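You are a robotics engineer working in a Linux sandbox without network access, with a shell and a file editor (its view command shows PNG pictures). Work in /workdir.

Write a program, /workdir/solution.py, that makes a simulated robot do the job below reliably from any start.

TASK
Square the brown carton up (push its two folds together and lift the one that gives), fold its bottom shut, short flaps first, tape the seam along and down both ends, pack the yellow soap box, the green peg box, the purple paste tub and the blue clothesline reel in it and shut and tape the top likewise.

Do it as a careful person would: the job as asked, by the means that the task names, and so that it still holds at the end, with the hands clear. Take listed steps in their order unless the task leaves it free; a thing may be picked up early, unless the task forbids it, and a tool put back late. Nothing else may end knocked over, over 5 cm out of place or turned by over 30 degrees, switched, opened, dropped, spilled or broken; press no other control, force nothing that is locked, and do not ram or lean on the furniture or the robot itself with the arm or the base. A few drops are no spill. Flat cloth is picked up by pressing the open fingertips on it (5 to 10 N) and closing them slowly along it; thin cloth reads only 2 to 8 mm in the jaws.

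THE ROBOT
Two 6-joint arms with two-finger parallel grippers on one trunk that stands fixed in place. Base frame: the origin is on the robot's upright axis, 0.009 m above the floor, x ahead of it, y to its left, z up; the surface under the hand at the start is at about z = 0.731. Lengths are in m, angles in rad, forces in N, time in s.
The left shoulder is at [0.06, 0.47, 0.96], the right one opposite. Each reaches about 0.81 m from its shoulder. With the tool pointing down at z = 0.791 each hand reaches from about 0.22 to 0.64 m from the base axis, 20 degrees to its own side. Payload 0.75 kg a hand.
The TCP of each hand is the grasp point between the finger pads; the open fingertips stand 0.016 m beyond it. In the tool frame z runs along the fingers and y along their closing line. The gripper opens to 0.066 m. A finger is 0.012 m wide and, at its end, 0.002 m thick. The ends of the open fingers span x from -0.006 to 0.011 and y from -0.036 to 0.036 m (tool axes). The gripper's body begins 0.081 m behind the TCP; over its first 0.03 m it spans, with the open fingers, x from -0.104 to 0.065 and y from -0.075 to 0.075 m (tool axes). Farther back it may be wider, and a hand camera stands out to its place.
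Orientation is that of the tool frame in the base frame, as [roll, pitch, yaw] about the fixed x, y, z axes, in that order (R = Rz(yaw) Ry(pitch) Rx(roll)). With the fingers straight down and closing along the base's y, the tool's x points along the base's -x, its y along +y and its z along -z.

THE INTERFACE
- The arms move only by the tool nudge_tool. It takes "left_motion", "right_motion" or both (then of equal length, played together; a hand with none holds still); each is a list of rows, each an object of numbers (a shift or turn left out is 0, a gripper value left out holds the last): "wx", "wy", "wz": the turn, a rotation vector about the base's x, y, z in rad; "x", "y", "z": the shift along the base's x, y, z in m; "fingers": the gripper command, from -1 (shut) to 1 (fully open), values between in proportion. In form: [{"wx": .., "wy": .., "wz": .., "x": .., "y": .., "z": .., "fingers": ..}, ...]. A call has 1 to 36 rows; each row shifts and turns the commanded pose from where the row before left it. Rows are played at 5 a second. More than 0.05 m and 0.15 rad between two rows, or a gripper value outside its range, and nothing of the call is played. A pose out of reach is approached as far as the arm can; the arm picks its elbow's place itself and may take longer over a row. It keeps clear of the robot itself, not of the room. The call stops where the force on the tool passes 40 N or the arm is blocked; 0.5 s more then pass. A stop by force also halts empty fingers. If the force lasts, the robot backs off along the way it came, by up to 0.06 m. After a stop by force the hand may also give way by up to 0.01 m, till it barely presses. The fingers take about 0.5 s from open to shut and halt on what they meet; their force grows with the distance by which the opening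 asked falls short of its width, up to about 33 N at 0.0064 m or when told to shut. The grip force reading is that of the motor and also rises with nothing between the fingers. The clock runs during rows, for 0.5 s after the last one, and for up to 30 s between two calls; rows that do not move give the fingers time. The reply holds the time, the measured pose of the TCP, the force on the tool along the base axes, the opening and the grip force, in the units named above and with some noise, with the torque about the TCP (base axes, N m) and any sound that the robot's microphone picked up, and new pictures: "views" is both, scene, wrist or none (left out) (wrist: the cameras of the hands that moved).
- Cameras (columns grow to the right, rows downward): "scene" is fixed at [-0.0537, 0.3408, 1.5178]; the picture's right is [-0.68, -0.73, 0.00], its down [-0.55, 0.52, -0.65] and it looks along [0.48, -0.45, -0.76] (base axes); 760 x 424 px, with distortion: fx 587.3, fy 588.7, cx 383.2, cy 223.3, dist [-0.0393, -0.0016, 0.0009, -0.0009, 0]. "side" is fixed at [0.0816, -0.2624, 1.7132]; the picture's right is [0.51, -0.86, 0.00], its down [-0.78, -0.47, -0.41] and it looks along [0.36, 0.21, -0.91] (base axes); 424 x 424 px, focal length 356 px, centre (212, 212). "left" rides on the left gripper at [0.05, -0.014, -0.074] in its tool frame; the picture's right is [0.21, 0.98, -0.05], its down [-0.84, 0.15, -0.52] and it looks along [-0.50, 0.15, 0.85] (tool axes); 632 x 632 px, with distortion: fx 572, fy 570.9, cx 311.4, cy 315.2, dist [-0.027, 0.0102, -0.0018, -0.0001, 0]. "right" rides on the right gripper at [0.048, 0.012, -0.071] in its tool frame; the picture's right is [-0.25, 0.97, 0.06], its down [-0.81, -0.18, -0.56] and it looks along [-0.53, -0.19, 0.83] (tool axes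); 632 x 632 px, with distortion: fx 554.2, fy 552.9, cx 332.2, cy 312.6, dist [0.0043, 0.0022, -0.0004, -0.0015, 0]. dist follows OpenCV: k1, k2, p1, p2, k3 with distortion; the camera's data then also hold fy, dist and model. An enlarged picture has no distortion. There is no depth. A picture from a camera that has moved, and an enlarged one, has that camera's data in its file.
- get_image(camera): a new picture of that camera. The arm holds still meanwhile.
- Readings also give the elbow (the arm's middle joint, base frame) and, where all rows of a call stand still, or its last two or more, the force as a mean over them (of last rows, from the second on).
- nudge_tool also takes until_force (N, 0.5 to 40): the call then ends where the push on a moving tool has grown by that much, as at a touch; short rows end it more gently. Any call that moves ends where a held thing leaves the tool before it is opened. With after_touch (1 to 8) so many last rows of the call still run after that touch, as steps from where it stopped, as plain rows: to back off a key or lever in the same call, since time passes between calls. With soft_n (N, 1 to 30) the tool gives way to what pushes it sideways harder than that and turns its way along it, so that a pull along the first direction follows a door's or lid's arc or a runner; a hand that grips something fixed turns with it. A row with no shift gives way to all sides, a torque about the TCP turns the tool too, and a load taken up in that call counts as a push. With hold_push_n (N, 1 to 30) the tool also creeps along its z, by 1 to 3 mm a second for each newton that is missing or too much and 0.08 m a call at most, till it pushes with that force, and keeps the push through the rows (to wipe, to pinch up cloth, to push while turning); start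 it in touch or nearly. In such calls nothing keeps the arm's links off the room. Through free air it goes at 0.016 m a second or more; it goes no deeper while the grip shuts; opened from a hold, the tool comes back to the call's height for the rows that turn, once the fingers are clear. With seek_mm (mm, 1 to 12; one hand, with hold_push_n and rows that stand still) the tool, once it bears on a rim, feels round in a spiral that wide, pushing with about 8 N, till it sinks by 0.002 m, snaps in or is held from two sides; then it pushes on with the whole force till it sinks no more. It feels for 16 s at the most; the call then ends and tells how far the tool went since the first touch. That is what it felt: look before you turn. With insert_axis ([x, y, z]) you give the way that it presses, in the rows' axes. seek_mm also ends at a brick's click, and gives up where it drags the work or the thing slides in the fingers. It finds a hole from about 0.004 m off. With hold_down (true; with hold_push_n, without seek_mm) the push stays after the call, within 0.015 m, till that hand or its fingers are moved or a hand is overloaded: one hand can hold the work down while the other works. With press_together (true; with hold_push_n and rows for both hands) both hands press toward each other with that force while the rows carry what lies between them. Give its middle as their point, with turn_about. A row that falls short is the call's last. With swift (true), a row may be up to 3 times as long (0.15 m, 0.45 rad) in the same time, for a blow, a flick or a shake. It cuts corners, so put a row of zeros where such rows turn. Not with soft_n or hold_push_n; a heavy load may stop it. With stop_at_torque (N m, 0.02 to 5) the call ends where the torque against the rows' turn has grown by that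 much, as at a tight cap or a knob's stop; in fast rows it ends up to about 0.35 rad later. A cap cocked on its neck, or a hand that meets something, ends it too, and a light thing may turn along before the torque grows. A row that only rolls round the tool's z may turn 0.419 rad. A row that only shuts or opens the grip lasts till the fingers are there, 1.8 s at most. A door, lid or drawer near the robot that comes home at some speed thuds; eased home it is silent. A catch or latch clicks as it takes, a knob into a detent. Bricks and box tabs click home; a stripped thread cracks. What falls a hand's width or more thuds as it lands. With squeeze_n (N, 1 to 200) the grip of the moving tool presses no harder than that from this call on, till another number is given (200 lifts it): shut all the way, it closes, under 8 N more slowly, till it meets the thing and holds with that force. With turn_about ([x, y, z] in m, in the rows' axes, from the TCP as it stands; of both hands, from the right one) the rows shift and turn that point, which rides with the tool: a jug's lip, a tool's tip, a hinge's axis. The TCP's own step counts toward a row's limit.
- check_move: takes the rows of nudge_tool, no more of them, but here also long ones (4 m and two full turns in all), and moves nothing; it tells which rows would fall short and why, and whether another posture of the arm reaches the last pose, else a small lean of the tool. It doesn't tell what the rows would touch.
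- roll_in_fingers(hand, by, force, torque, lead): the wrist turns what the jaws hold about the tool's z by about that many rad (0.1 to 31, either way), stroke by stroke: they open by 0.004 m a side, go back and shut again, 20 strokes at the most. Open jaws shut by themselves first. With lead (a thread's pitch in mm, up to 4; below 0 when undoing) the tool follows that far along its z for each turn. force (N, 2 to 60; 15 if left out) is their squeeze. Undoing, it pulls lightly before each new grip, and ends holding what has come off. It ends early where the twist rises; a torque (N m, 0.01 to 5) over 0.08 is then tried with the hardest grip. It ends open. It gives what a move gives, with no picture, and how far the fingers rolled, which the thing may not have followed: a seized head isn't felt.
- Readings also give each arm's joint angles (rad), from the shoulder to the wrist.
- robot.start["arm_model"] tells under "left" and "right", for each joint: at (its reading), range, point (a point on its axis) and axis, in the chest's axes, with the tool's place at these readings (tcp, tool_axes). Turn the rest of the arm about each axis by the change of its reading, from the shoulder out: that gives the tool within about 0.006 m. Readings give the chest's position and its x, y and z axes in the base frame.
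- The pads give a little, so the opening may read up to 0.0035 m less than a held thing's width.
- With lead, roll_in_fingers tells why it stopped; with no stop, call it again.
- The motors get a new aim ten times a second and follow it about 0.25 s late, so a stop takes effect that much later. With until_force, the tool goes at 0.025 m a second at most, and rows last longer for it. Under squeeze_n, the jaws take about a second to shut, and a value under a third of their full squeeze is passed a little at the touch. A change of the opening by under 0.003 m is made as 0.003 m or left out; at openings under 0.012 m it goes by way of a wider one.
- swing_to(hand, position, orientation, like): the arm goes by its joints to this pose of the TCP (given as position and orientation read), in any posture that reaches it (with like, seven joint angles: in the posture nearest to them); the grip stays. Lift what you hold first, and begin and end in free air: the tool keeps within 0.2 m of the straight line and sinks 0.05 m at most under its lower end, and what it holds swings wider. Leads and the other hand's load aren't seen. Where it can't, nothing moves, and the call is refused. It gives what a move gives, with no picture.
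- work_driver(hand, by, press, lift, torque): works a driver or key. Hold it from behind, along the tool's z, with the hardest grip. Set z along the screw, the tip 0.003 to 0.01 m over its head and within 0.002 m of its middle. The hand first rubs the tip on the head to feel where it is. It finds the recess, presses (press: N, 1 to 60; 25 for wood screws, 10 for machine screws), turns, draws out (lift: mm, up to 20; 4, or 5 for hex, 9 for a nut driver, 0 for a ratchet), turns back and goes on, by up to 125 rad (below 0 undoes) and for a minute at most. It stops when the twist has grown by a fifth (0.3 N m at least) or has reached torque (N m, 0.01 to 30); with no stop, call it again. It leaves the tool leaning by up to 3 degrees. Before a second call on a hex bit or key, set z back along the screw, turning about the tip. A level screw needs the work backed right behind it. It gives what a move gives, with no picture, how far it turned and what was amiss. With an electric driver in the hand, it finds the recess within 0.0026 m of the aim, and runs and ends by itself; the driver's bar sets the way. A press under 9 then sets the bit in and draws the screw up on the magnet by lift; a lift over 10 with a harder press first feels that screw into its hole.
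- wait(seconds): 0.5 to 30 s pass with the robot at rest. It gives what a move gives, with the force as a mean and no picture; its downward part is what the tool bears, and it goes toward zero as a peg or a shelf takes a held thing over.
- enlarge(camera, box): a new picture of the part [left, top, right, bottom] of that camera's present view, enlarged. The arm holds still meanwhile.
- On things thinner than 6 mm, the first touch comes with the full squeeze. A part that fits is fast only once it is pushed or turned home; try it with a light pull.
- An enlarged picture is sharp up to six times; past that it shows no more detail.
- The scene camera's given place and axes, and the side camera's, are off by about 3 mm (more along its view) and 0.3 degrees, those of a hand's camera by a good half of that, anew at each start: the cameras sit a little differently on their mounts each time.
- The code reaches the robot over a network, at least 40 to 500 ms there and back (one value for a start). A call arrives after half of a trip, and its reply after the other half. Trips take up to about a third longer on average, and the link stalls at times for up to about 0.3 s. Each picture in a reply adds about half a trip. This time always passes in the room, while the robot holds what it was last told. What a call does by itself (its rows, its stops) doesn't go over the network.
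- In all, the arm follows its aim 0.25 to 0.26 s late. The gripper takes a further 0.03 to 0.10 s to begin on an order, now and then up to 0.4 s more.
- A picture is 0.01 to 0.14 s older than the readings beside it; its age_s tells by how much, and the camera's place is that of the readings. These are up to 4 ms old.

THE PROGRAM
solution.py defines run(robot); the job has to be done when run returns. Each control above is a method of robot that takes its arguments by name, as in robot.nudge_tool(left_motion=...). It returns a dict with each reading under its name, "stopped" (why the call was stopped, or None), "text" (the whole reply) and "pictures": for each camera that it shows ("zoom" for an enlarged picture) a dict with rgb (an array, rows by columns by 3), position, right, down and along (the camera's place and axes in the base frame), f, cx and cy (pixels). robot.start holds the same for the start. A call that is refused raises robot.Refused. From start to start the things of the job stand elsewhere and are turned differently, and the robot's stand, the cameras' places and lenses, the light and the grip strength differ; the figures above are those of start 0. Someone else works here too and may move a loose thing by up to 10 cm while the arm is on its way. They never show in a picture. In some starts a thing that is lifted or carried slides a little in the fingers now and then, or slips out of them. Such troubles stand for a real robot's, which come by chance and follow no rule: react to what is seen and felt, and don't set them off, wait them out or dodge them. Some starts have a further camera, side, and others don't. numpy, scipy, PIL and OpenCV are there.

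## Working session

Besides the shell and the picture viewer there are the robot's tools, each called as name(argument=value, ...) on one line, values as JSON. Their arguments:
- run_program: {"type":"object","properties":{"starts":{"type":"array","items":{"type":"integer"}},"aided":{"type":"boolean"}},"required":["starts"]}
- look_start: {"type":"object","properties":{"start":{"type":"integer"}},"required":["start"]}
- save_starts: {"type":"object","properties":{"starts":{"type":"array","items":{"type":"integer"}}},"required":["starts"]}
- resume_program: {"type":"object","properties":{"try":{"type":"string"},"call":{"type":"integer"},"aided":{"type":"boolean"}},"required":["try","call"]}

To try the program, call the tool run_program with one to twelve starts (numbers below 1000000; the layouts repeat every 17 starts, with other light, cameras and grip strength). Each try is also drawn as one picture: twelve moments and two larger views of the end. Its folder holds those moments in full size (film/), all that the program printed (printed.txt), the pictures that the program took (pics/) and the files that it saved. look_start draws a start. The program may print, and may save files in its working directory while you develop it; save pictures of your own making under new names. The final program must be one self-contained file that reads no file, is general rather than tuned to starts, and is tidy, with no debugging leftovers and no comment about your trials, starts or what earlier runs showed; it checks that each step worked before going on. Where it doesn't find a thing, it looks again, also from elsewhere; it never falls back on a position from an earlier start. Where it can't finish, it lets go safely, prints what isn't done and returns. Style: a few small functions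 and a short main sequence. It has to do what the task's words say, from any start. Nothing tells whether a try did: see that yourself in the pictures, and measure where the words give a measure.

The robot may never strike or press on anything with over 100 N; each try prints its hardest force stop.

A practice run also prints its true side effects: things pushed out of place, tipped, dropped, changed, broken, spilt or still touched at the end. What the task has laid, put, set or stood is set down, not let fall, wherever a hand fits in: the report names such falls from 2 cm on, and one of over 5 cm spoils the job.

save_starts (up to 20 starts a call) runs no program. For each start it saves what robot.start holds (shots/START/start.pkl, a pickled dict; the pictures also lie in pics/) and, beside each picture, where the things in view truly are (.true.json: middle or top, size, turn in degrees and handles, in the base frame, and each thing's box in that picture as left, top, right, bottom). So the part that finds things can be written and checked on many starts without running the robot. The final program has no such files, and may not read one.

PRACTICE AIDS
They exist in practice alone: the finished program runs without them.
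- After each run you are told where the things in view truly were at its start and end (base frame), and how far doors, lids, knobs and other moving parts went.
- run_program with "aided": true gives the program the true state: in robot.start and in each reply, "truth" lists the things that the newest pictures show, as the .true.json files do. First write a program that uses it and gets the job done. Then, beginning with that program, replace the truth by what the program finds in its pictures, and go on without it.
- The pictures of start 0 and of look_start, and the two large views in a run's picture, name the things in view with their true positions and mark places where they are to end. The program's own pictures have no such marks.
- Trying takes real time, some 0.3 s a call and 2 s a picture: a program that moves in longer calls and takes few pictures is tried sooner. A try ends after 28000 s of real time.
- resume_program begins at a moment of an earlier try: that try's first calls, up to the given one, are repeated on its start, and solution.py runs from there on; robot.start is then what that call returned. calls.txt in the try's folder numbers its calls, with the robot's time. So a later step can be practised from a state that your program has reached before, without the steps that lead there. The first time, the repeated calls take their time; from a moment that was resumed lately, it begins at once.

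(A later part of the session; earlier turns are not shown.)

View /workdir/pics/m0.png

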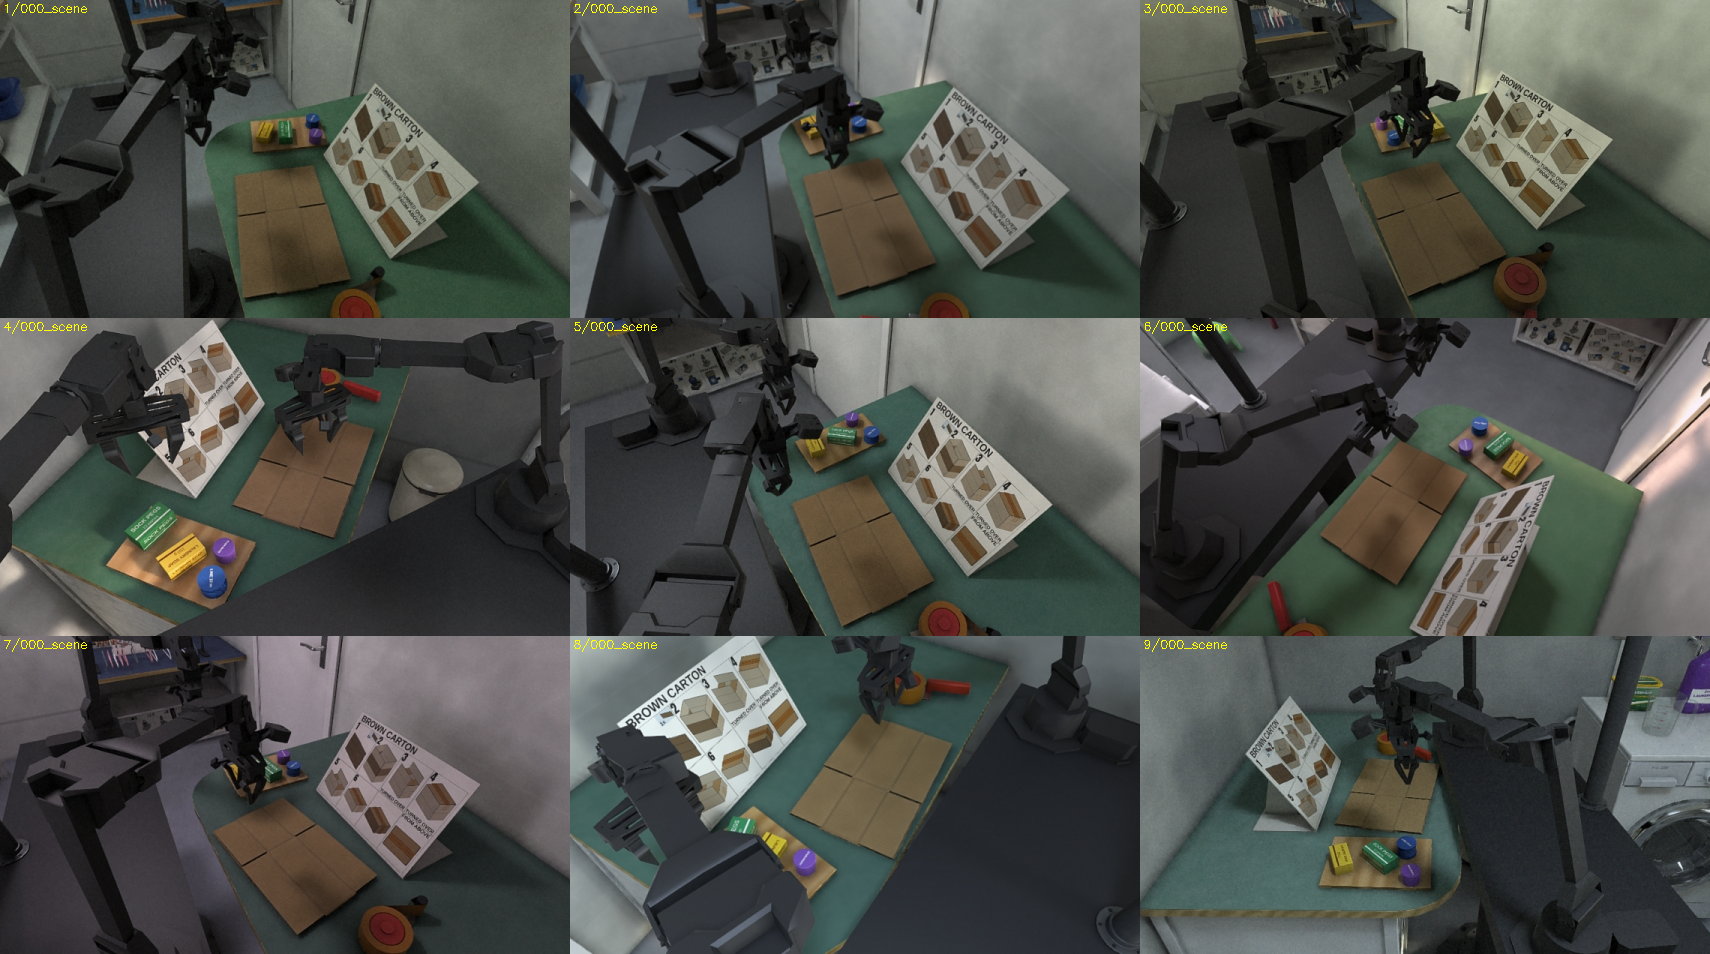

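View /workdir/pics/m1.png

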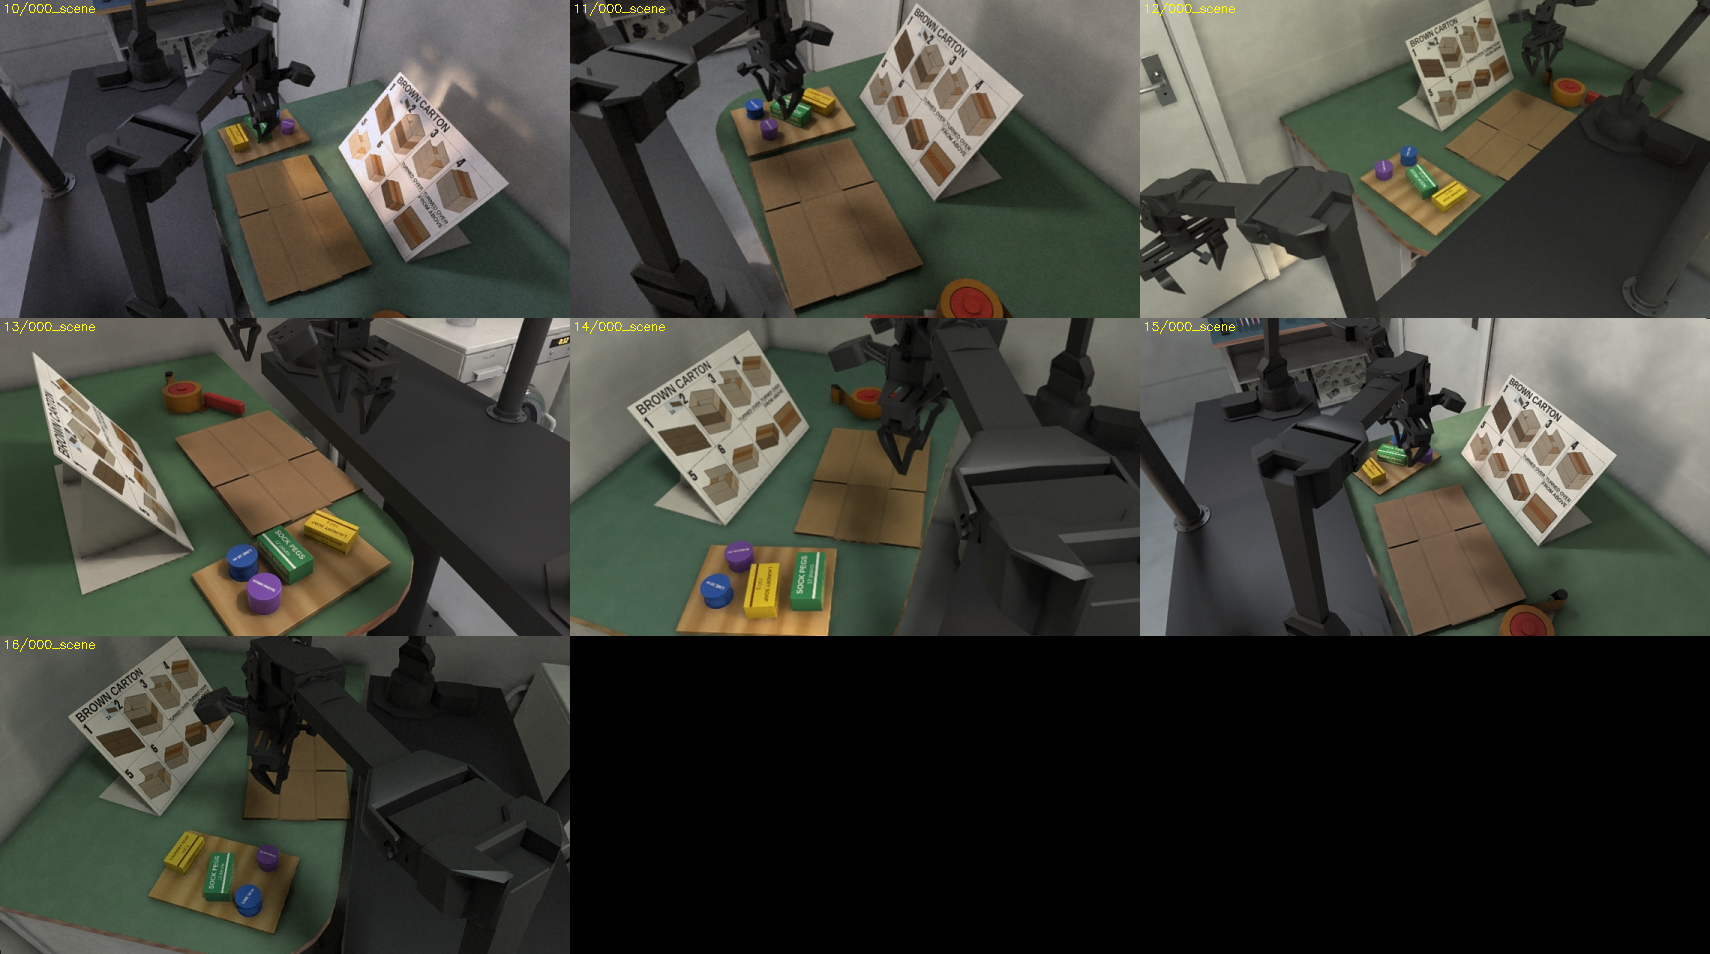

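```bash
cd /workdir && python3 -c "
import json,pickle,glob
import numpy as np
for i in range(17):
    T={}
    for f in glob.glob(f'shots/{i}/pics/*.true.json'):
        for t in json.load(open(f))['things']: T[t['name']]=t
    s=pickle.load(open(f'shots/{i}/start.pkl','rb'))
    print(i,'scene',s['pictures']['scene']['position'],s['pictures']['scene']['f'],'side',s['pictures']['side']['position'],s['left_position'],s['right_position'],s['chest position'])
    for k in T:
        if 'carton' not in k or 'leaflet' in k: print('    ',k,T[k]['centre'],T[k]['size'],T[k]['yaw'],T[k]['foot_top_z'],T[k].get('handles',''))
    print('    ',[ (k[13:],T[k].get('now')) for k in T if 'wall' in k])
    if i==12: print(T['red tape gun'])
"
cat > solution.py <<'E'
import numpy as np, os, sys
def run(robot):
    print(os.getcwd(), sys.version, os.listdir('.'), os.path.exists('/workdir/dev'))
    print([m for m in dir(robot) if not m.startswith('_')])
    print(robot.start.get('truth'))
    r=robot.nudge_tool(left_motion=[{'y':0.03}]*10, right_motion=[{'y':-0.03,'z':0.005}]*10, views='both')
    print(r['text'])
    r=robot.enlarge(camera='scene',box=[230,0,480,200])
    r=robot.enlarge(camera='side',box=[240,90,424,274])
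    r=robot.enlarge(camera='scene',box=[480,70,660,170])
    print(r['text'])
    r=robot.nudge_tool(right_motion=[{'y':-0.02,'x':-0.005}]*8, views='both')
    print(r['text'])
    print(r.get('truth'))
    print(robot.check_move(right_motion=[{'y':-0.5,'x':0.5}])['text'])
E
```

```text
0 scene [-0.0537  0.3408  1.5178] 587.3 side [ 0.0816 -0.2624  1.7132] [0.3861, 0.1596, 0.9823] [0.327, -0.1326, 1.0051] [-0.0001, 0.0, 0.9599]
     yellow soap box [0.591, 0.132, 0.758] [0.085, 0.047, 0.032] -82.0 [0.742, 0.774] 
     green peg box [0.493, 0.149, 0.76] [0.095, 0.049, 0.036] -43.0 [0.742, 0.778] 
     purple paste tub [0.4, 0.078, 0.762] [0.049, 0.049, 0.04] 71.0 [0.742, 0.782] 
     blue clothesline reel [0.38, 0.152, 0.761] [0.055, 0.055, 0.039] 101.0 [0.742, 0.781] 
     goods board [0.486, 0.122, 0.736] [0.176, 0.288, 0.011] 100.0 [0.731, 0.742] 
     carton leaflet [0.676, -0.295, 0.863] [0.42, 0.193, 0.265] -95.0 [0.731, 0.996] 
     [('left wall', 2.0), ('back wall', 178.0)]
1 scene [ 0.3422 -0.6256  1.522 ] 404.9 side [ 0.1465 -0.2434  2.0489] [0.3524, 0.2243, 1.017] [0.2803, -0.0672, 1.0649] [-0.0001, 0.0001, 0.9601]
     yellow soap box [0.467, 0.218, 0.772] [0.084, 0.047, 0.032] -117.0 [0.756, 0.788] 
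     green peg box [0.539, 0.202, 0.774] [0.094, 0.049, 0.036] 79.0 [0.756, 0.791] 
     purple paste tub [0.64, 0.15, 0.775] [0.049, 0.049, 0.039] 51.0 [0.756, 0.795] 
     blue clothesline reel [0.657, 0.239, 0.774] [0.054, 0.054, 0.036] 52.0 [0.756, 0.792] 
     goods board [0.554, 0.219, 0.749] [0.173, 0.274, 0.013] -96.0 [0.743, 0.756] 
     [('left wall', 2.0), ('back wall', 178.0), ('right wall', 2.0)]
2 scene [ 0.2694 -0.7313  1.5564] 426.6 side [ 0.7014 -0.1447  1.7577] [0.339, 0.099, 1.029] [0.3598, -0.2101, 1.0088] [0.0, -0.0, 0.9598]
     yellow soap box [0.361, 0.157, 0.778] [0.089, 0.049, 0.033] 102.0 [0.761, 0.795] 
     green peg box [0.445, 0.143, 0.78] [0.098, 0.051, 0.037] -70.0 [0.761, 0.799] 
     purple paste tub [0.524, 0.208, 0.782] [0.05, 0.05, 0.041] -58.0 [0.761, 0.803] 
     blue clothesline reel [0.53, 0.122, 0.78] [0.058, 0.058, 0.037] -150.0 [0.761, 0.798] 
     goods board [0.456, 0.161, 0.755] [0.194, 0.291, 0.013] -80.0 [0.748, 0.761] 
     [('left wall', 2.0), ('back wall', 178.0), ('right wall', 2.0)]
3 scene [ 0.1448 -0.7123  1.4432] 411.2 side [ 0.2019 -0.1414  1.7593] [0.3275, 0.1323, 0.9864] [0.3689, -0.1952, 1.0049] [0.0, -0.0001, 0.9599]
     yellow soap box [0.619, 0.153, 0.765] [0.096, 0.053, 0.036] -93.0 [0.747, 0.783] 
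     green peg box [0.537, 0.202, 0.767] [0.106, 0.055, 0.04] -78.0 [0.747, 0.787] 
     purple paste tub [0.446, 0.25, 0.766] [0.048, 0.048, 0.039] -120.0 [0.747, 0.785] 
     blue clothesline reel [0.455, 0.144, 0.764] [0.054, 0.054, 0.035] -168.0 [0.747, 0.782] 
     [('back wall', 178.0), ('left wall', 2.0), ('right wall', 2.0)]
4 scene [-0.126   0.2058  1.5093] 502.0 side [ 0.258  -0.3557  1.6909] [0.357, 0.2181, 1.0636] [0.3409, -0.0846, 0.9795] [0.0002, 0.0001, 0.9601]
     yellow soap box [0.351, 0.234, 0.766] [0.094, 0.052, 0.036] 105.0 [0.748, 0.784] 
     green peg box [0.462, 0.274, 0.768] [0.104, 0.054, 0.04] -63.0 [0.748, 0.788] 
     purple paste tub [0.319, 0.146, 0.768] [0.048, 0.048, 0.038] 121.0 [0.748, 0.787] 
     blue clothesline reel [0.262, 0.195, 0.767] [0.058, 0.058, 0.038] 159.0 [0.748, 0.786] 
     goods board [0.37, 0.233, 0.742] [0.179, 0.292, 0.012] 131.0 [0.736, 0.748] 
     carton leaflet [0.723, 0.054, 0.869] [0.42, 0.193, 0.265] -50.0 [0.736, 1.002] 
     [('left wall', 2.0), ('back wall', 178.0)]
5 scene [ 0.2422 -0.5408  1.61  ] 425.6 side [0.6191 0.0857 1.7485] [0.3736, 0.1865, 1.0123] [0.2699, -0.1044, 1.0656] [-0.0001, -0.0001, 0.9602]
     yellow soap box [0.455, 0.213, 0.772] [0.088, 0.049, 0.033] 85.0 [0.755, 0.788] 
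     green peg box [0.558, 0.206, 0.774] [0.098, 0.051, 0.037] -37.0 [0.755, 0.792] 
     purple paste tub [0.629, 0.265, 0.774] [0.049, 0.049, 0.037] 51.0 [0.755, 0.792] 
     blue clothesline reel [0.656, 0.163, 0.774] [0.057, 0.057, 0.037] 21.0 [0.755, 0.792] 
     goods board [0.553, 0.207, 0.749] [0.166, 0.292, 0.013] -85.0 [0.742, 0.755] 
     [('left wall', 2.0), ('back wall', 178.0)]
6 scene [ 0.7078 -0.3879  1.5994] 410.5 side [ 0.0228 -0.2414  2.0116] [0.3596, 0.2134, 1.0321] [0.3488, -0.0344, 0.9606] [-0.0, -0.0002, 0.96]
     yellow soap box [0.679, 0.199, 0.767] [0.087, 0.048, 0.033] 80.0 [0.75, 0.783] 
     green peg box [0.605, 0.246, 0.769] [0.097, 0.05, 0.037] -109.0 [0.75, 0.787] 
     purple paste tub [0.51, 0.189, 0.768] [0.049, 0.049, 0.035] 122.0 [0.75, 0.786] 
     blue clothesline reel [0.516, 0.293, 0.769] [0.057, 0.057, 0.038] -163.0 [0.75, 0.788] 
     goods board [0.602, 0.23, 0.744] [0.176, 0.27, 0.012] 73.0 [0.738, 0.75] 
     carton leaflet [0.714, -0.162, 0.871] [0.42, 0.193, 0.265] -92.0 [0.738, 1.004] 
     [('left wall', 2.0), ('back wall', 178.0)]
7 scene [ 0.1709 -0.7701  1.4709] 434.5 side [ 0.2416 -0.0296  1.7682] [0.3289, 0.1304, 1.0426] [0.3484, -0.2301, 1.0121] [-0.0001, 0.0001, 0.9598]
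     yellow soap box [0.453, 0.132, 0.78] [0.093, 0.052, 0.035] 92.0 [0.762, 0.798] 
     green peg box [0.56, 0.113, 0.782] [0.104, 0.054, 0.039] -79.0 [0.762, 0.802] 
     purple paste tub [0.648, 0.16, 0.782] [0.051, 0.051, 0.039] 83.0 [0.762, 0.801] 
     blue clothesline reel [0.649, 0.081, 0.781] [0.052, 0.052, 0.036] 25.0 [0.762, 0.799] 
     [('left wall', 2.0), ('back wall', 178.0), ('right wall', 2.0)]
8 scene [0.0383 0.4922 1.5299] 541.9 side [ 0.083  -0.0576  2.0804] [0.464, 0.3535, 0.9778] [0.3401, -0.0915, 1.0097] [-0.0, 0.0001, 0.9599]
     yellow soap box [0.432, 0.212, 0.769] [0.091, 0.05, 0.034] 99.0 [0.752, 0.787] 
     green peg box [0.508, 0.22, 0.771] [0.101, 0.052, 0.038] -67.0 [0.752, 0.791] 
     purple paste tub [0.353, 0.178, 0.771] [0.048, 0.048, 0.037] 96.0 [0.752, 0.79] 
     blue clothesline reel [0.348, 0.305, 0.77] [0.055, 0.055, 0.035] 179.0 [0.752, 0.788] 
     goods board [0.438, 0.227, 0.746] [0.193, 0.265, 0.012] 84.0 [0.741, 0.752] 
     carton leaflet [0.714, 0.027, 0.873] [0.42, 0.193, 0.265] -84.0 [0.741, 1.006] 
     [('left wall', 2.0), ('back wall', 178.0)]
9 scene [0.3932 0.9267 1.5299] 553.2 side [ 0.0029 -0.1983  1.7329] [0.3395, 0.0993, 1.0331] [0.355, -0.2198, 0.99] [-0.0, 0.0001, 0.96]
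     yellow soap box [0.514, 0.088, 0.767] [0.086, 0.048, 0.032] 103.0 [0.751, 0.783] 
     green peg box [0.41, 0.095, 0.769] [0.095, 0.05, 0.036] 127.0 [0.751, 0.787] 
     purple paste tub [0.335, 0.171, 0.769] [0.051, 0.051, 0.036] 105.0 [0.751, 0.787] 
     blue clothesline reel [0.337, 0.067, 0.77] [0.055, 0.055, 0.038] 125.0 [0.751, 0.789] 
     goods board [0.414, 0.088, 0.745] [0.193, 0.283, 0.012] 82.0 [0.739, 0.751] 
     carton leaflet [0.665, -0.288, 0.872] [0.42, 0.193, 0.265] -97.0 [0.739, 1.004] 
     [('left wall', 2.0), ('back wall', 178.0)]
10 scene [ 0.1937 -0.6893  1.5207] 442.1 side [ 0.0446 -0.117   1.7052] [0.3301, 0.1253, 1.0493] [0.3216, -0.1445, 1.0332] [0.0, 0.0001, 0.9599]
     yellow soap box [0.299, 0.107, 0.773] [0.092, 0.051, 0.035] 97.0 [0.755, 0.79] 
     green peg box [0.377, 0.131, 0.775] [0.102, 0.053, 0.039] 104.0 [0.755, 0.794] 
     purple paste tub [0.476, 0.108, 0.773] [0.048, 0.048, 0.036] -38.0 [0.755, 0.792] 
     blue clothesline reel [0.44, 0.171, 0.773] [0.051, 0.051, 0.035] 173.0 [0.755, 0.79] 
     goods board [0.392, 0.115, 0.749] [0.182, 0.268, 0.012] -82.0 [0.743, 0.755] 
     [('left wall', 2.0), ('back wall', 178.0), ('right wall', 2.0)]
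11 scene [ 0.1057 -0.8189  1.4957] 554.4 side [ 0.4697 -0.1333  2.1347] [0.2853, 0.045, 1.0621] [0.3452, -0.2348, 1.0073] [-0.0001, -0.0, 0.9601]
     yellow soap box [0.559, -0.01, 0.767] [0.092, 0.051, 0.035] -66.0 [0.75, 0.785] 
     green peg box [0.476, -0.008, 0.769] [0.102, 0.053, 0.039] 117.0 [0.75, 0.789] 
     purple paste tub [0.393, -0.045, 0.769] [0.046, 0.046, 0.038] 87.0 [0.75, 0.788] 
     blue clothesline reel [0.398, 0.056, 0.767] [0.05, 0.05, 0.034] 97.0 [0.75, 0.784] 
     [('left wall', 2.0), ('back wall', 178.0), ('right wall', 2.0)]
12 scene [-0.1839  0.6464  1.6255] 593.2 side [0.4937 0.0592 1.9715] [0.4023, 0.5837, 0.9354] [0.2875, -0.3607, 0.9977] [0.0, -0.0, 0.96]
     yellow soap box [0.288, 0.004, 0.764] [0.084, 0.047, 0.032] 83.0 [0.748, 0.779] 
     green peg box [0.378, 0.013, 0.765] [0.094, 0.049, 0.036] -18.0 [0.748, 0.783] 
     purple paste tub [0.483, 0.053, 0.765] [0.051, 0.051, 0.036] 143.0 [0.748, 0.783] 
     blue clothesline reel [0.474, -0.037, 0.766] [0.05, 0.05, 0.036] 122.0 [0.748, 0.784] 
     carton leaflet [0.598, -0.42, 0.868] [0.42, 0.193, 0.265] -89.0 [0.736, 1.001] 
     red tape gun [0.262, -0.662, 0.765] [0.307, 0.125, 0.058] 5.0 [0.736, 0.794] [[0.171, -0.687, 0.765]]
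     [('back wall', 178.0), ('left wall', 2.0)]
{'name': 'red tape gun', 'centre': [0.262, -0.662, 0.765], 'size': [0.307, 0.125, 0.058], 'yaw': 5.0, 'tilt': 0, 'foot_top_z': [0.736, 0.794], 'handles': [[0.171, -0.687, 0.765]]}
13 scene [0.6149 0.5913 1.3093] 564.4 side [ 0.1533 -0.1204  1.7277] [0.3219, 0.1473, 1.0248] [0.3731, -0.1863, 1.0183] [0.0, -0.0002, 0.96]
     yellow soap box [0.321, 0.119, 0.772] [0.087, 0.048, 0.033] -57.0 [0.755, 0.788] 
     green peg box [0.42, 0.136, 0.774] [0.096, 0.05, 0.037] 101.0 [0.755, 0.792] 
     purple paste tub [0.482, 0.2, 0.775] [0.053, 0.053, 0.04] 125.0 [0.755, 0.796] 
     blue clothesline reel [0.491, 0.125, 0.774] [0.051, 0.051, 0.037] 16.0 [0.755, 0.792] 
     goods board [0.413, 0.154, 0.749] [0.18, 0.292, 0.013] -78.0 [0.743, 0.755] 
     carton leaflet [0.672, -0.161, 0.875] [0.42, 0.193, 0.265] -84.0 [0.743, 1.008] 
     [('back wall', 178.0), ('left wall', 2.0)]
14 scene [0.1435 0.5769 1.4155] 567.5 side [0.0453 0.2084 2.0362] [0.2626, 0.1238, 1.0851] [0.3171, -0.1561, 1.0355] [0.0, 0.0001, 0.9599]
     yellow soap box [0.492, 0.22, 0.778] [0.093, 0.052, 0.035] 116.0 [0.761, 0.796] 
     green peg box [0.425, 0.171, 0.78] [0.103, 0.054, 0.039] -67.0 [0.761, 0.8] 
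     purple paste tub [0.576, 0.173, 0.779] [0.053, 0.053, 0.037] 35.0 [0.761, 0.797] 
     blue clothesline reel [0.567, 0.254, 0.778] [0.052, 0.052, 0.034] 1.0 [0.761, 0.795] 
     goods board [0.507, 0.202, 0.754] [0.195, 0.259, 0.013] -69.0 [0.748, 0.761] 
     [('left wall', 2.0), ('back wall', 178.0)]
15 scene [ 0.1373 -0.7255  1.5082] 469.7 side [-0.0879 -0.0307  2.044 ] [0.3371, 0.1059, 0.9736] [0.3167, -0.1564, 1.0185] [-0.0, -0.0, 0.9599]
     yellow soap box [0.276, 0.077, 0.768] [0.086, 0.048, 0.033] 104.0 [0.752, 0.785] 
     green peg box [0.362, 0.127, 0.77] [0.096, 0.05, 0.036] -40.0 [0.752, 0.788] 
     purple paste tub [0.457, 0.09, 0.77] [0.05, 0.05, 0.037] 47.0 [0.752, 0.789] 
     blue clothesline reel [0.4, 0.178, 0.771] [0.054, 0.054, 0.037] -71.0 [0.752, 0.789] 
     goods board [0.36, 0.12, 0.746] [0.178, 0.263, 0.012] -68.0 [0.739, 0.752] 
     [('left wall', 2.0), ('back wall', 178.0), ('right wall', 2.0)]
16 scene [0.2131 0.5626 1.4526] 494.1 side [0.1097 0.1813 2.068 ] [0.3257, 0.1376, 1.0412] [0.3331, -0.1131, 0.9741] [0.0001, 0.0002, 0.9601]
     yellow soap box [0.538, 0.144, 0.768] [0.086, 0.048, 0.033] -101.0 [0.752, 0.784] 
     green peg box [0.442, 0.187, 0.77] [0.096, 0.05, 0.036] -80.0 [0.752, 0.788] 
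     purple paste tub [0.354, 0.124, 0.77] [0.049, 0.049, 0.036] -10.0 [0.752, 0.788] 
     blue clothesline reel [0.369, 0.229, 0.771] [0.052, 0.052, 0.039] -109.0 [0.752, 0.79] 
     goods board [0.436, 0.173, 0.746] [0.183, 0.276, 0.011] 84.0 [0.741, 0.752] 
     carton leaflet [0.716, -0.184, 0.873] [0.42, 0.193, 0.265] -99.0 [0.741, 1.006] 
     [('left wall', 2.0), ('back wall', 178.0)]
```

run_program(starts=[0], aided=true)

```text
start 0: the program ran to its end; ended at 6 s after 6 calls; force stops 0; side effects: none; picture: runs/002_start0/film.png
truly, at the start (base frame, m): brown carton middle [0.299, -0.134, 0.732], turned -88.0 degrees; yellow soap box middle [0.591, 0.132, 0.758], turned -82.0 degrees; brown carton inside top [0.255, -0.135, 0.819], turned -88.0 degrees; green peg box middle [0.493, 0.149, 0.76], turned -43.0 degrees; purple paste tub middle [0.4, 0.078, 0.762], turned 71.0 degrees; blue clothesline reel middle [0.38, 0.152, 0.761], turned 101.0 degrees; goods board middle [0.486, 0.122, 0.736], turned 100.0 degrees; brown carton left wall middle [0.299, -0.099, 0.739], turned to 2.0 degrees (shut 90.0, open 0.0); brown carton left top flap middle [0.388, -0.097, 0.739], turned to 0.0 degrees (shut 90.0, open 0.0); brown carton front top flap middle [0.393, -0.132, 0.732], turned to 0.0 degrees (shut 90.0, open 0.0); brown carton left bottom flap middle [0.209, -0.102, 0.739], turned to 0.0 degrees (shut 90.0, open 0.0); brown carton front bottom flap middle [0.206, -0.137, 0.732], turned to 0.0 degrees (shut 90.0, open 0.0); brown carton back wall middle [0.304, -0.304, 0.742], turned to 178.0 degrees (shut 90.0, open 0.0); brown carton back top flap middle [0.398, -0.301, 0.742], turned to 0.0 degrees (shut 90.0,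 open 0.0); brown carton back bottom flap middle [0.21, -0.307, 0.742], turned to 0.0 degrees (shut 90.0, open 0.0); carton leaflet middle [0.676, -0.295, 0.863], turned -95.0 degrees
truly, at the end (base frame, m): brown carton middle [0.299, -0.134, 0.732], turned -88.0 degrees; yellow soap box middle [0.591, 0.132, 0.758], turned -82.0 degrees; brown carton inside top [0.255, -0.135, 0.819], turned -88.0 degrees; green peg box middle [0.493, 0.149, 0.76], turned -43.0 degrees; purple paste tub middle [0.4, 0.078, 0.762], turned 71.0 degrees; blue clothesline reel middle [0.38, 0.152, 0.761], turned 101.0 degrees; red tape gun middle [0.366, -0.573, 0.76], turned 55.0 degrees; brown carton right wall middle [0.305, -0.339, 0.735], turned to 2.0 degrees (shut 90.0, open 0.0); brown carton right top flap middle [0.395, -0.337, 0.735], turned to -0.0 degrees (shut 90.0, open 0.0); goods board middle [0.486, 0.122, 0.736], turned 100.0 degrees; brown carton back wall middle [0.304, -0.304, 0.742], turned to 178.0 degrees (shut 90.0, open 0.0); brown carton back bottom flap middle [0.21, -0.307, 0.742], turned to 0.0 degrees (shut 90.0, open 0.0); brown carton back top flap middle [0.398, -0.301, 0.742], turned to 0.0 degrees (shut 90.0, open 0.0)
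truly, parts that move: brown carton left wall turns from 90 (shut) to 0 (open) degrees: 2 at the start, 2 to 2 on the way, 2 at the end; brown carton left top flap turns from 90 (shut) to 0 (open) degrees: 0 at the start, 0 to 0 on the way, 0 at the end; brown carton front top flap turns from 90 (shut) to 0 (open) degrees: 0 at the start, 0 to 0 on the way, 0 at the end; brown carton left bottom flap turns from 90 (shut) to 0 (open) degrees: 0 at the start, 0 to 0 on the way, 0 at the end; brown carton front bottom flap turns from 90 (shut) to 0 (open) degrees: 0 at the start, 0 to 0 on the way, 0 at the end; brown carton back wall turns from 90 (shut) to 0 (open) degrees: 178 at the start, 178 to 178 on the way, 178 at the end; brown carton back top flap turns from 90 (shut) to 0 (open) degrees: 0 at the start, 0 to 0 on the way, 0 at the end; brown carton back bottom flap turns from 90 (shut) to 0 (open) degrees: 0 at the start, 0 to 0 on the way, 0 at the end
ool's z of: [3.491, -2.443]
chest position: [-0.0001, 0.0, 0.9599]
chest axes: [[1.0, 0.0, 0.0], [0.0, 1.0, 0.0], [0.0, 0.0, 1.0]]
[{'name': 'brown carton', 'centre': [0.299, -0.134, 0.732], 'size': [0.24, 0.101, 0.004], 'yaw': -88.0, 'tilt': 0, 'foot_top_z': [0.731, 0.734]}, {'name': 'yellow soap box', 'centre': [0.591, 0.132, 0.758], 'size': [0.085, 0.047, 0.032], 'yaw': -82.0, 'tilt': 0, 'foot_top_z': [0.742, 0.774]}, {'name': 'brown carton inside', 'top': [0.255, -0.135, 0.819], 'size': [0.228, 0.158], 'yaw': -88.0}, {'name': 'green peg box', 'centre': [0.493, 0.149, 0.76], 'size': [0.095, 0.049, 0.036], 'yaw': -43.0, 'tilt': 0, 'foot_top_z': [0.742, 0.778]}, {'name': 'purple paste tub', 'centre': [0.4, 0.078, 0.762], 'size': [0.049, 0.049, 0.04], 'yaw': 71.0, 'tilt': 0, 'foot_top_z': [0.742, 0.782]}, {'name':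 'blue clothesline reel', 'centre': [0.38, 0.152, 0.761], 'size': [0.055, 0.055, 0.039], 'yaw': 101.0, 'tilt': 0, 'foot_top_z': [0.742, 0.781]}, {'name': 'red tape gun', 'centre': [0.366, -0.573, 0.76], 'size': [0.307, 0.125, 0.058], 'yaw': 55.0, 'tilt': 0, 'foot_top_z': [0.731, 0.789], 'handles': [[0.326, -0.659, 0.76]]}, {'name': 'brown carton right wall', 'centre': [0.305, -0.339, 0.735], 'moves': 'turns', 'axis': [-1.0, -0.03, 0.0], 'pivot': [0.303, -0.254, 0.734], 'now': 2.0, 'shut_open': [90.0, 0.0]}, {'name': 'brown carton right top flap', 'centre': [0.395, -0.337, 0.735], 'handles': [[0.43, -0.336, 0.735]], 'moves': 'turns', 'axis': [0.03, -1.0, 0.03], 'pivot': [0.352, -0.338, 0.735], 'now': -0.0, 'shut_open': [90.0, 0.0]}, {'name': 'goods board', 'centre': [0.486, 0.122, 0.736], 'size': [0.176, 0.288, 0.011], 'yaw': 100.0, 'tilt': 0, 'foot_top_z': [0.731, 0.742]}, {'name': 'brown carton back wall', 'centre': [0.304, -0.304, 0.742], 'moves': 'turns', 'axis': [-1.0, -0.03, 0.0], 'pivot': [0.307, -0.424, 0.74], 'now': 178.0, 'shut_open': [90.0, 0.0]}, {'name': 'brown carton back bottom flap', 'centre': [0.21, -0.307, 0.742], 'handles': [[0.177, -0.346, 0.742]], 'moves': 'turns', 'axis': [0.03, -1.0, 0.0], 'pivot': [0.253, -0.305, 0.742], 'now': 0.0, 'shut_open': [90.0, 0.0]}, {'name': 'brown carton back top flap', 'centre': [0.398, -0.301, 0.742], 'handles': [[0.433, -0.301, 0.742]], 'moves': 'turns', 'axis': [-0.03, 1.0, 0.0], 'pivot': [0.355, -0.303, 0.742], 'now': 0.0, 'shut_open': [90.0, 0.0]}]
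right hand would fall short: row 1 (row 1: the arm is stretched; short by 0.437 m and 0.0 rad; no clear posture reaches the last pose from here)
```

```bash
cd /workdir && find runs/002_start0 -type f | head -50; cut -c1-400 runs/002_start0/printed.txt; cat runs/002_start0/calls.txt | cut -c1-300
```

```text
runs/002_start0/film/01_0s.png
runs/002_start0/film/02_3s.png
runs/002_start0/film/11_6s.png
runs/002_start0/film/05_3s.png
runs/002_start0/film/00_0s.png
runs/002_start0/film/03_3s.png
runs/002_start0/film/07_6s.png
runs/002_start0/film/10_6s.png
runs/002_start0/film/08_6s.png
runs/002_start0/film/04_3s.png
runs/002_start0/film/09_6s.png
runs/002_start0/film/06_6s.png
runs/002_start0/calls.txt
runs/002_start0/solution.py
runs/002_start0/printed.txt
runs/002_start0/pics/001_scene.png
runs/002_start0/pics/001_right.png
runs/002_start0/pics/005_right.png
runs/002_start0/pics/004_zoom.png
runs/002_start0/pics/000_scene.png
runs/002_start0/pics/003_zoom.json
runs/002_start0/pics/000_left.json
runs/002_start0/pics/001_right.json
runs/002_start0/pics/000_left.png
runs/002_start0/pics/002_zoom.json
runs/002_start0/pics/005_right.json
runs/002_start0/pics/000_scene.json
runs/002_start0/pics/005_scene.png
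runs/002_start0/pics/005_scene.json
runs/002_start0/pics/000_right.png
runs/002_start0/pics/001_left.png
runs/002_start0/pics/001_left.json
runs/002_start0/pics/004_zoom.json
runs/002_start0/pics/000_side.json
runs/002_start0/pics/003_zoom.png
runs/002_start0/pics/002_zoom.png
runs/002_start0/pics/001_scene.json
runs/002_start0/pics/000_right.json
runs/002_start0/pics/000_side.png
runs/002_start0/film.png
/workdir/runs/002_start0 3.13.15 (main, Aug  5 2026, 12:25:43) [GCC 15.3.0] ['.link', 'solution.py', 'printed.txt', 'pics'] True
['Refused', 'start']
[{'name': 'brown carton', 'centre': [0.299, -0.134, 0.732], 'size': [0.24, 0.101, 0.004], 'yaw': -88.0, 'tilt': 0, 'foot_top_z': [0.731, 0.734]}, {'name': 'yellow soap box', 'centre': [0.591, 0.132, 0.758], 'size': [0.085, 0.047, 0.032], 'yaw': -82.0, 'tilt': 0, 'foot_top_z': [0.742, 0.774]}, {'name': 'brown carton inside', 'top': [0.255, -0.135, 0.819], 'size': [0.228, 0.158], 'yaw': -88.0}, {'na
t: 2.6
left_position: [0.3866, 0.4551, 0.9822]
left_orientation: [-3.138, -0.023, 3.142]
left_ft_force: [4.0, -1.2, 1.0]
left_torque: [-0.02, 0.05, 0.04]
left_grip_width: 0.0659
left_finger_force: 0.1
left_joint angles: [0.044, -0.056, 0.0, 1.901, 0.003, 1.321, 0.042]
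left_elbow: [0.102, 0.4681, 1.2628]
right_position: [0.3277, -0.4326, 1.058]
right_orientation: [-3.138, -0.012, -3.138]
right_ft_force: [4.3, 0.8, 1.6]
right_torque: [0.02, -0.06, -0.06]
right_grip_width: 0.0659
right_finger_force: 0.0
right_joint angles: [0.14, -0.284, 0.0, 1.88, 0.0, 1.56, 0.134]
right_elbow: [0.0331, -0.474, 1.2652]
left joints allow a turn about the tool's z of: [2.967, -2.967]
right joints allow a turn about the tool's z of: [2.793, -3.142]
chest position: [-0.0001, 0.0, 0.9599]
chest axes: [[1.0, 0.0, 0.0], [0.0, 1.0, 0.0], [0.0, 0.0, 1.0]]
4.14 times; it has an f, cx and cy of its own
t: 5.7
left_position: [0.3866, 0.4551, 0.9822]
left_orientation: [-3.138, -0.023, 3.14]
left_ft_force: [4.2, -0.2, 0.9]
left_torque: [-0.01, 0.04, 0.0]
left_grip_width: 0.0659
left_finger_force: 0.1
left_joint angles: [0.044, -0.056, 0.0, 1.901, 0.003, 1.321, 0.04]
left_elbow: [0.102, 0.4681, 1.2628]
right_position: [0.2854, -0.5898, 1.0569]
right_orientation: [3.133, -0.018, -3.138]
right_ft_force: [-3.6, 2.4, -3.3]
right_torque: [0.03, 0.06, -0.06]
right_grip_width: 0.0659
right_finger_force: 0.0
right_joint angles: [-0.487, -0.328, 0.0, 1.922, -0.002, 1.569, -0.492]
right_elbow: [0.0241, -0.4512, 1.2631]
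right joints allow a turn about the tool's z of: [3.491, -2.443]
chest position: [-0.0001, 0.0, 0.9599]
chest axes: [[1.0, 0.0, 0.0], [0.0, 1.0, 0.0], [0.0, 0.0, 1.0]]
[{'name': 'brown carton', 'centre': [0.299, -0.134, 0.732], 'size': [0.24, 0.101, 0.004], 'yaw': -88.0, 'tilt': 0, 'foot_top_z': [0.731, 0.734]}, {'name': 'yellow soap box', 'centre': [0.591, 0.132, 0.758], 'size': [0.085, 0.047, 0.032], 'yaw': -82.0, 'tilt': 0, 'foot_top_z': [0.742, 0.774]}, {'name': 'brown carton inside', 'top': [0.255, -0.135, 0.819], 'size': [0.228, 0.158], 'yaw': -88.0}, {'na
right hand would fall short: row 1 (row 1: the arm is stretched; short by 0.437 m and 0.0 rad; no clear posture reaches the last pose from here)
1 2.6 s nudge_tool
2 2.9 s enlarge
3 3.1 s enlarge
4 3.4 s enlarge
5 5.7 s nudge_tool
6 5.9 s check_move
```

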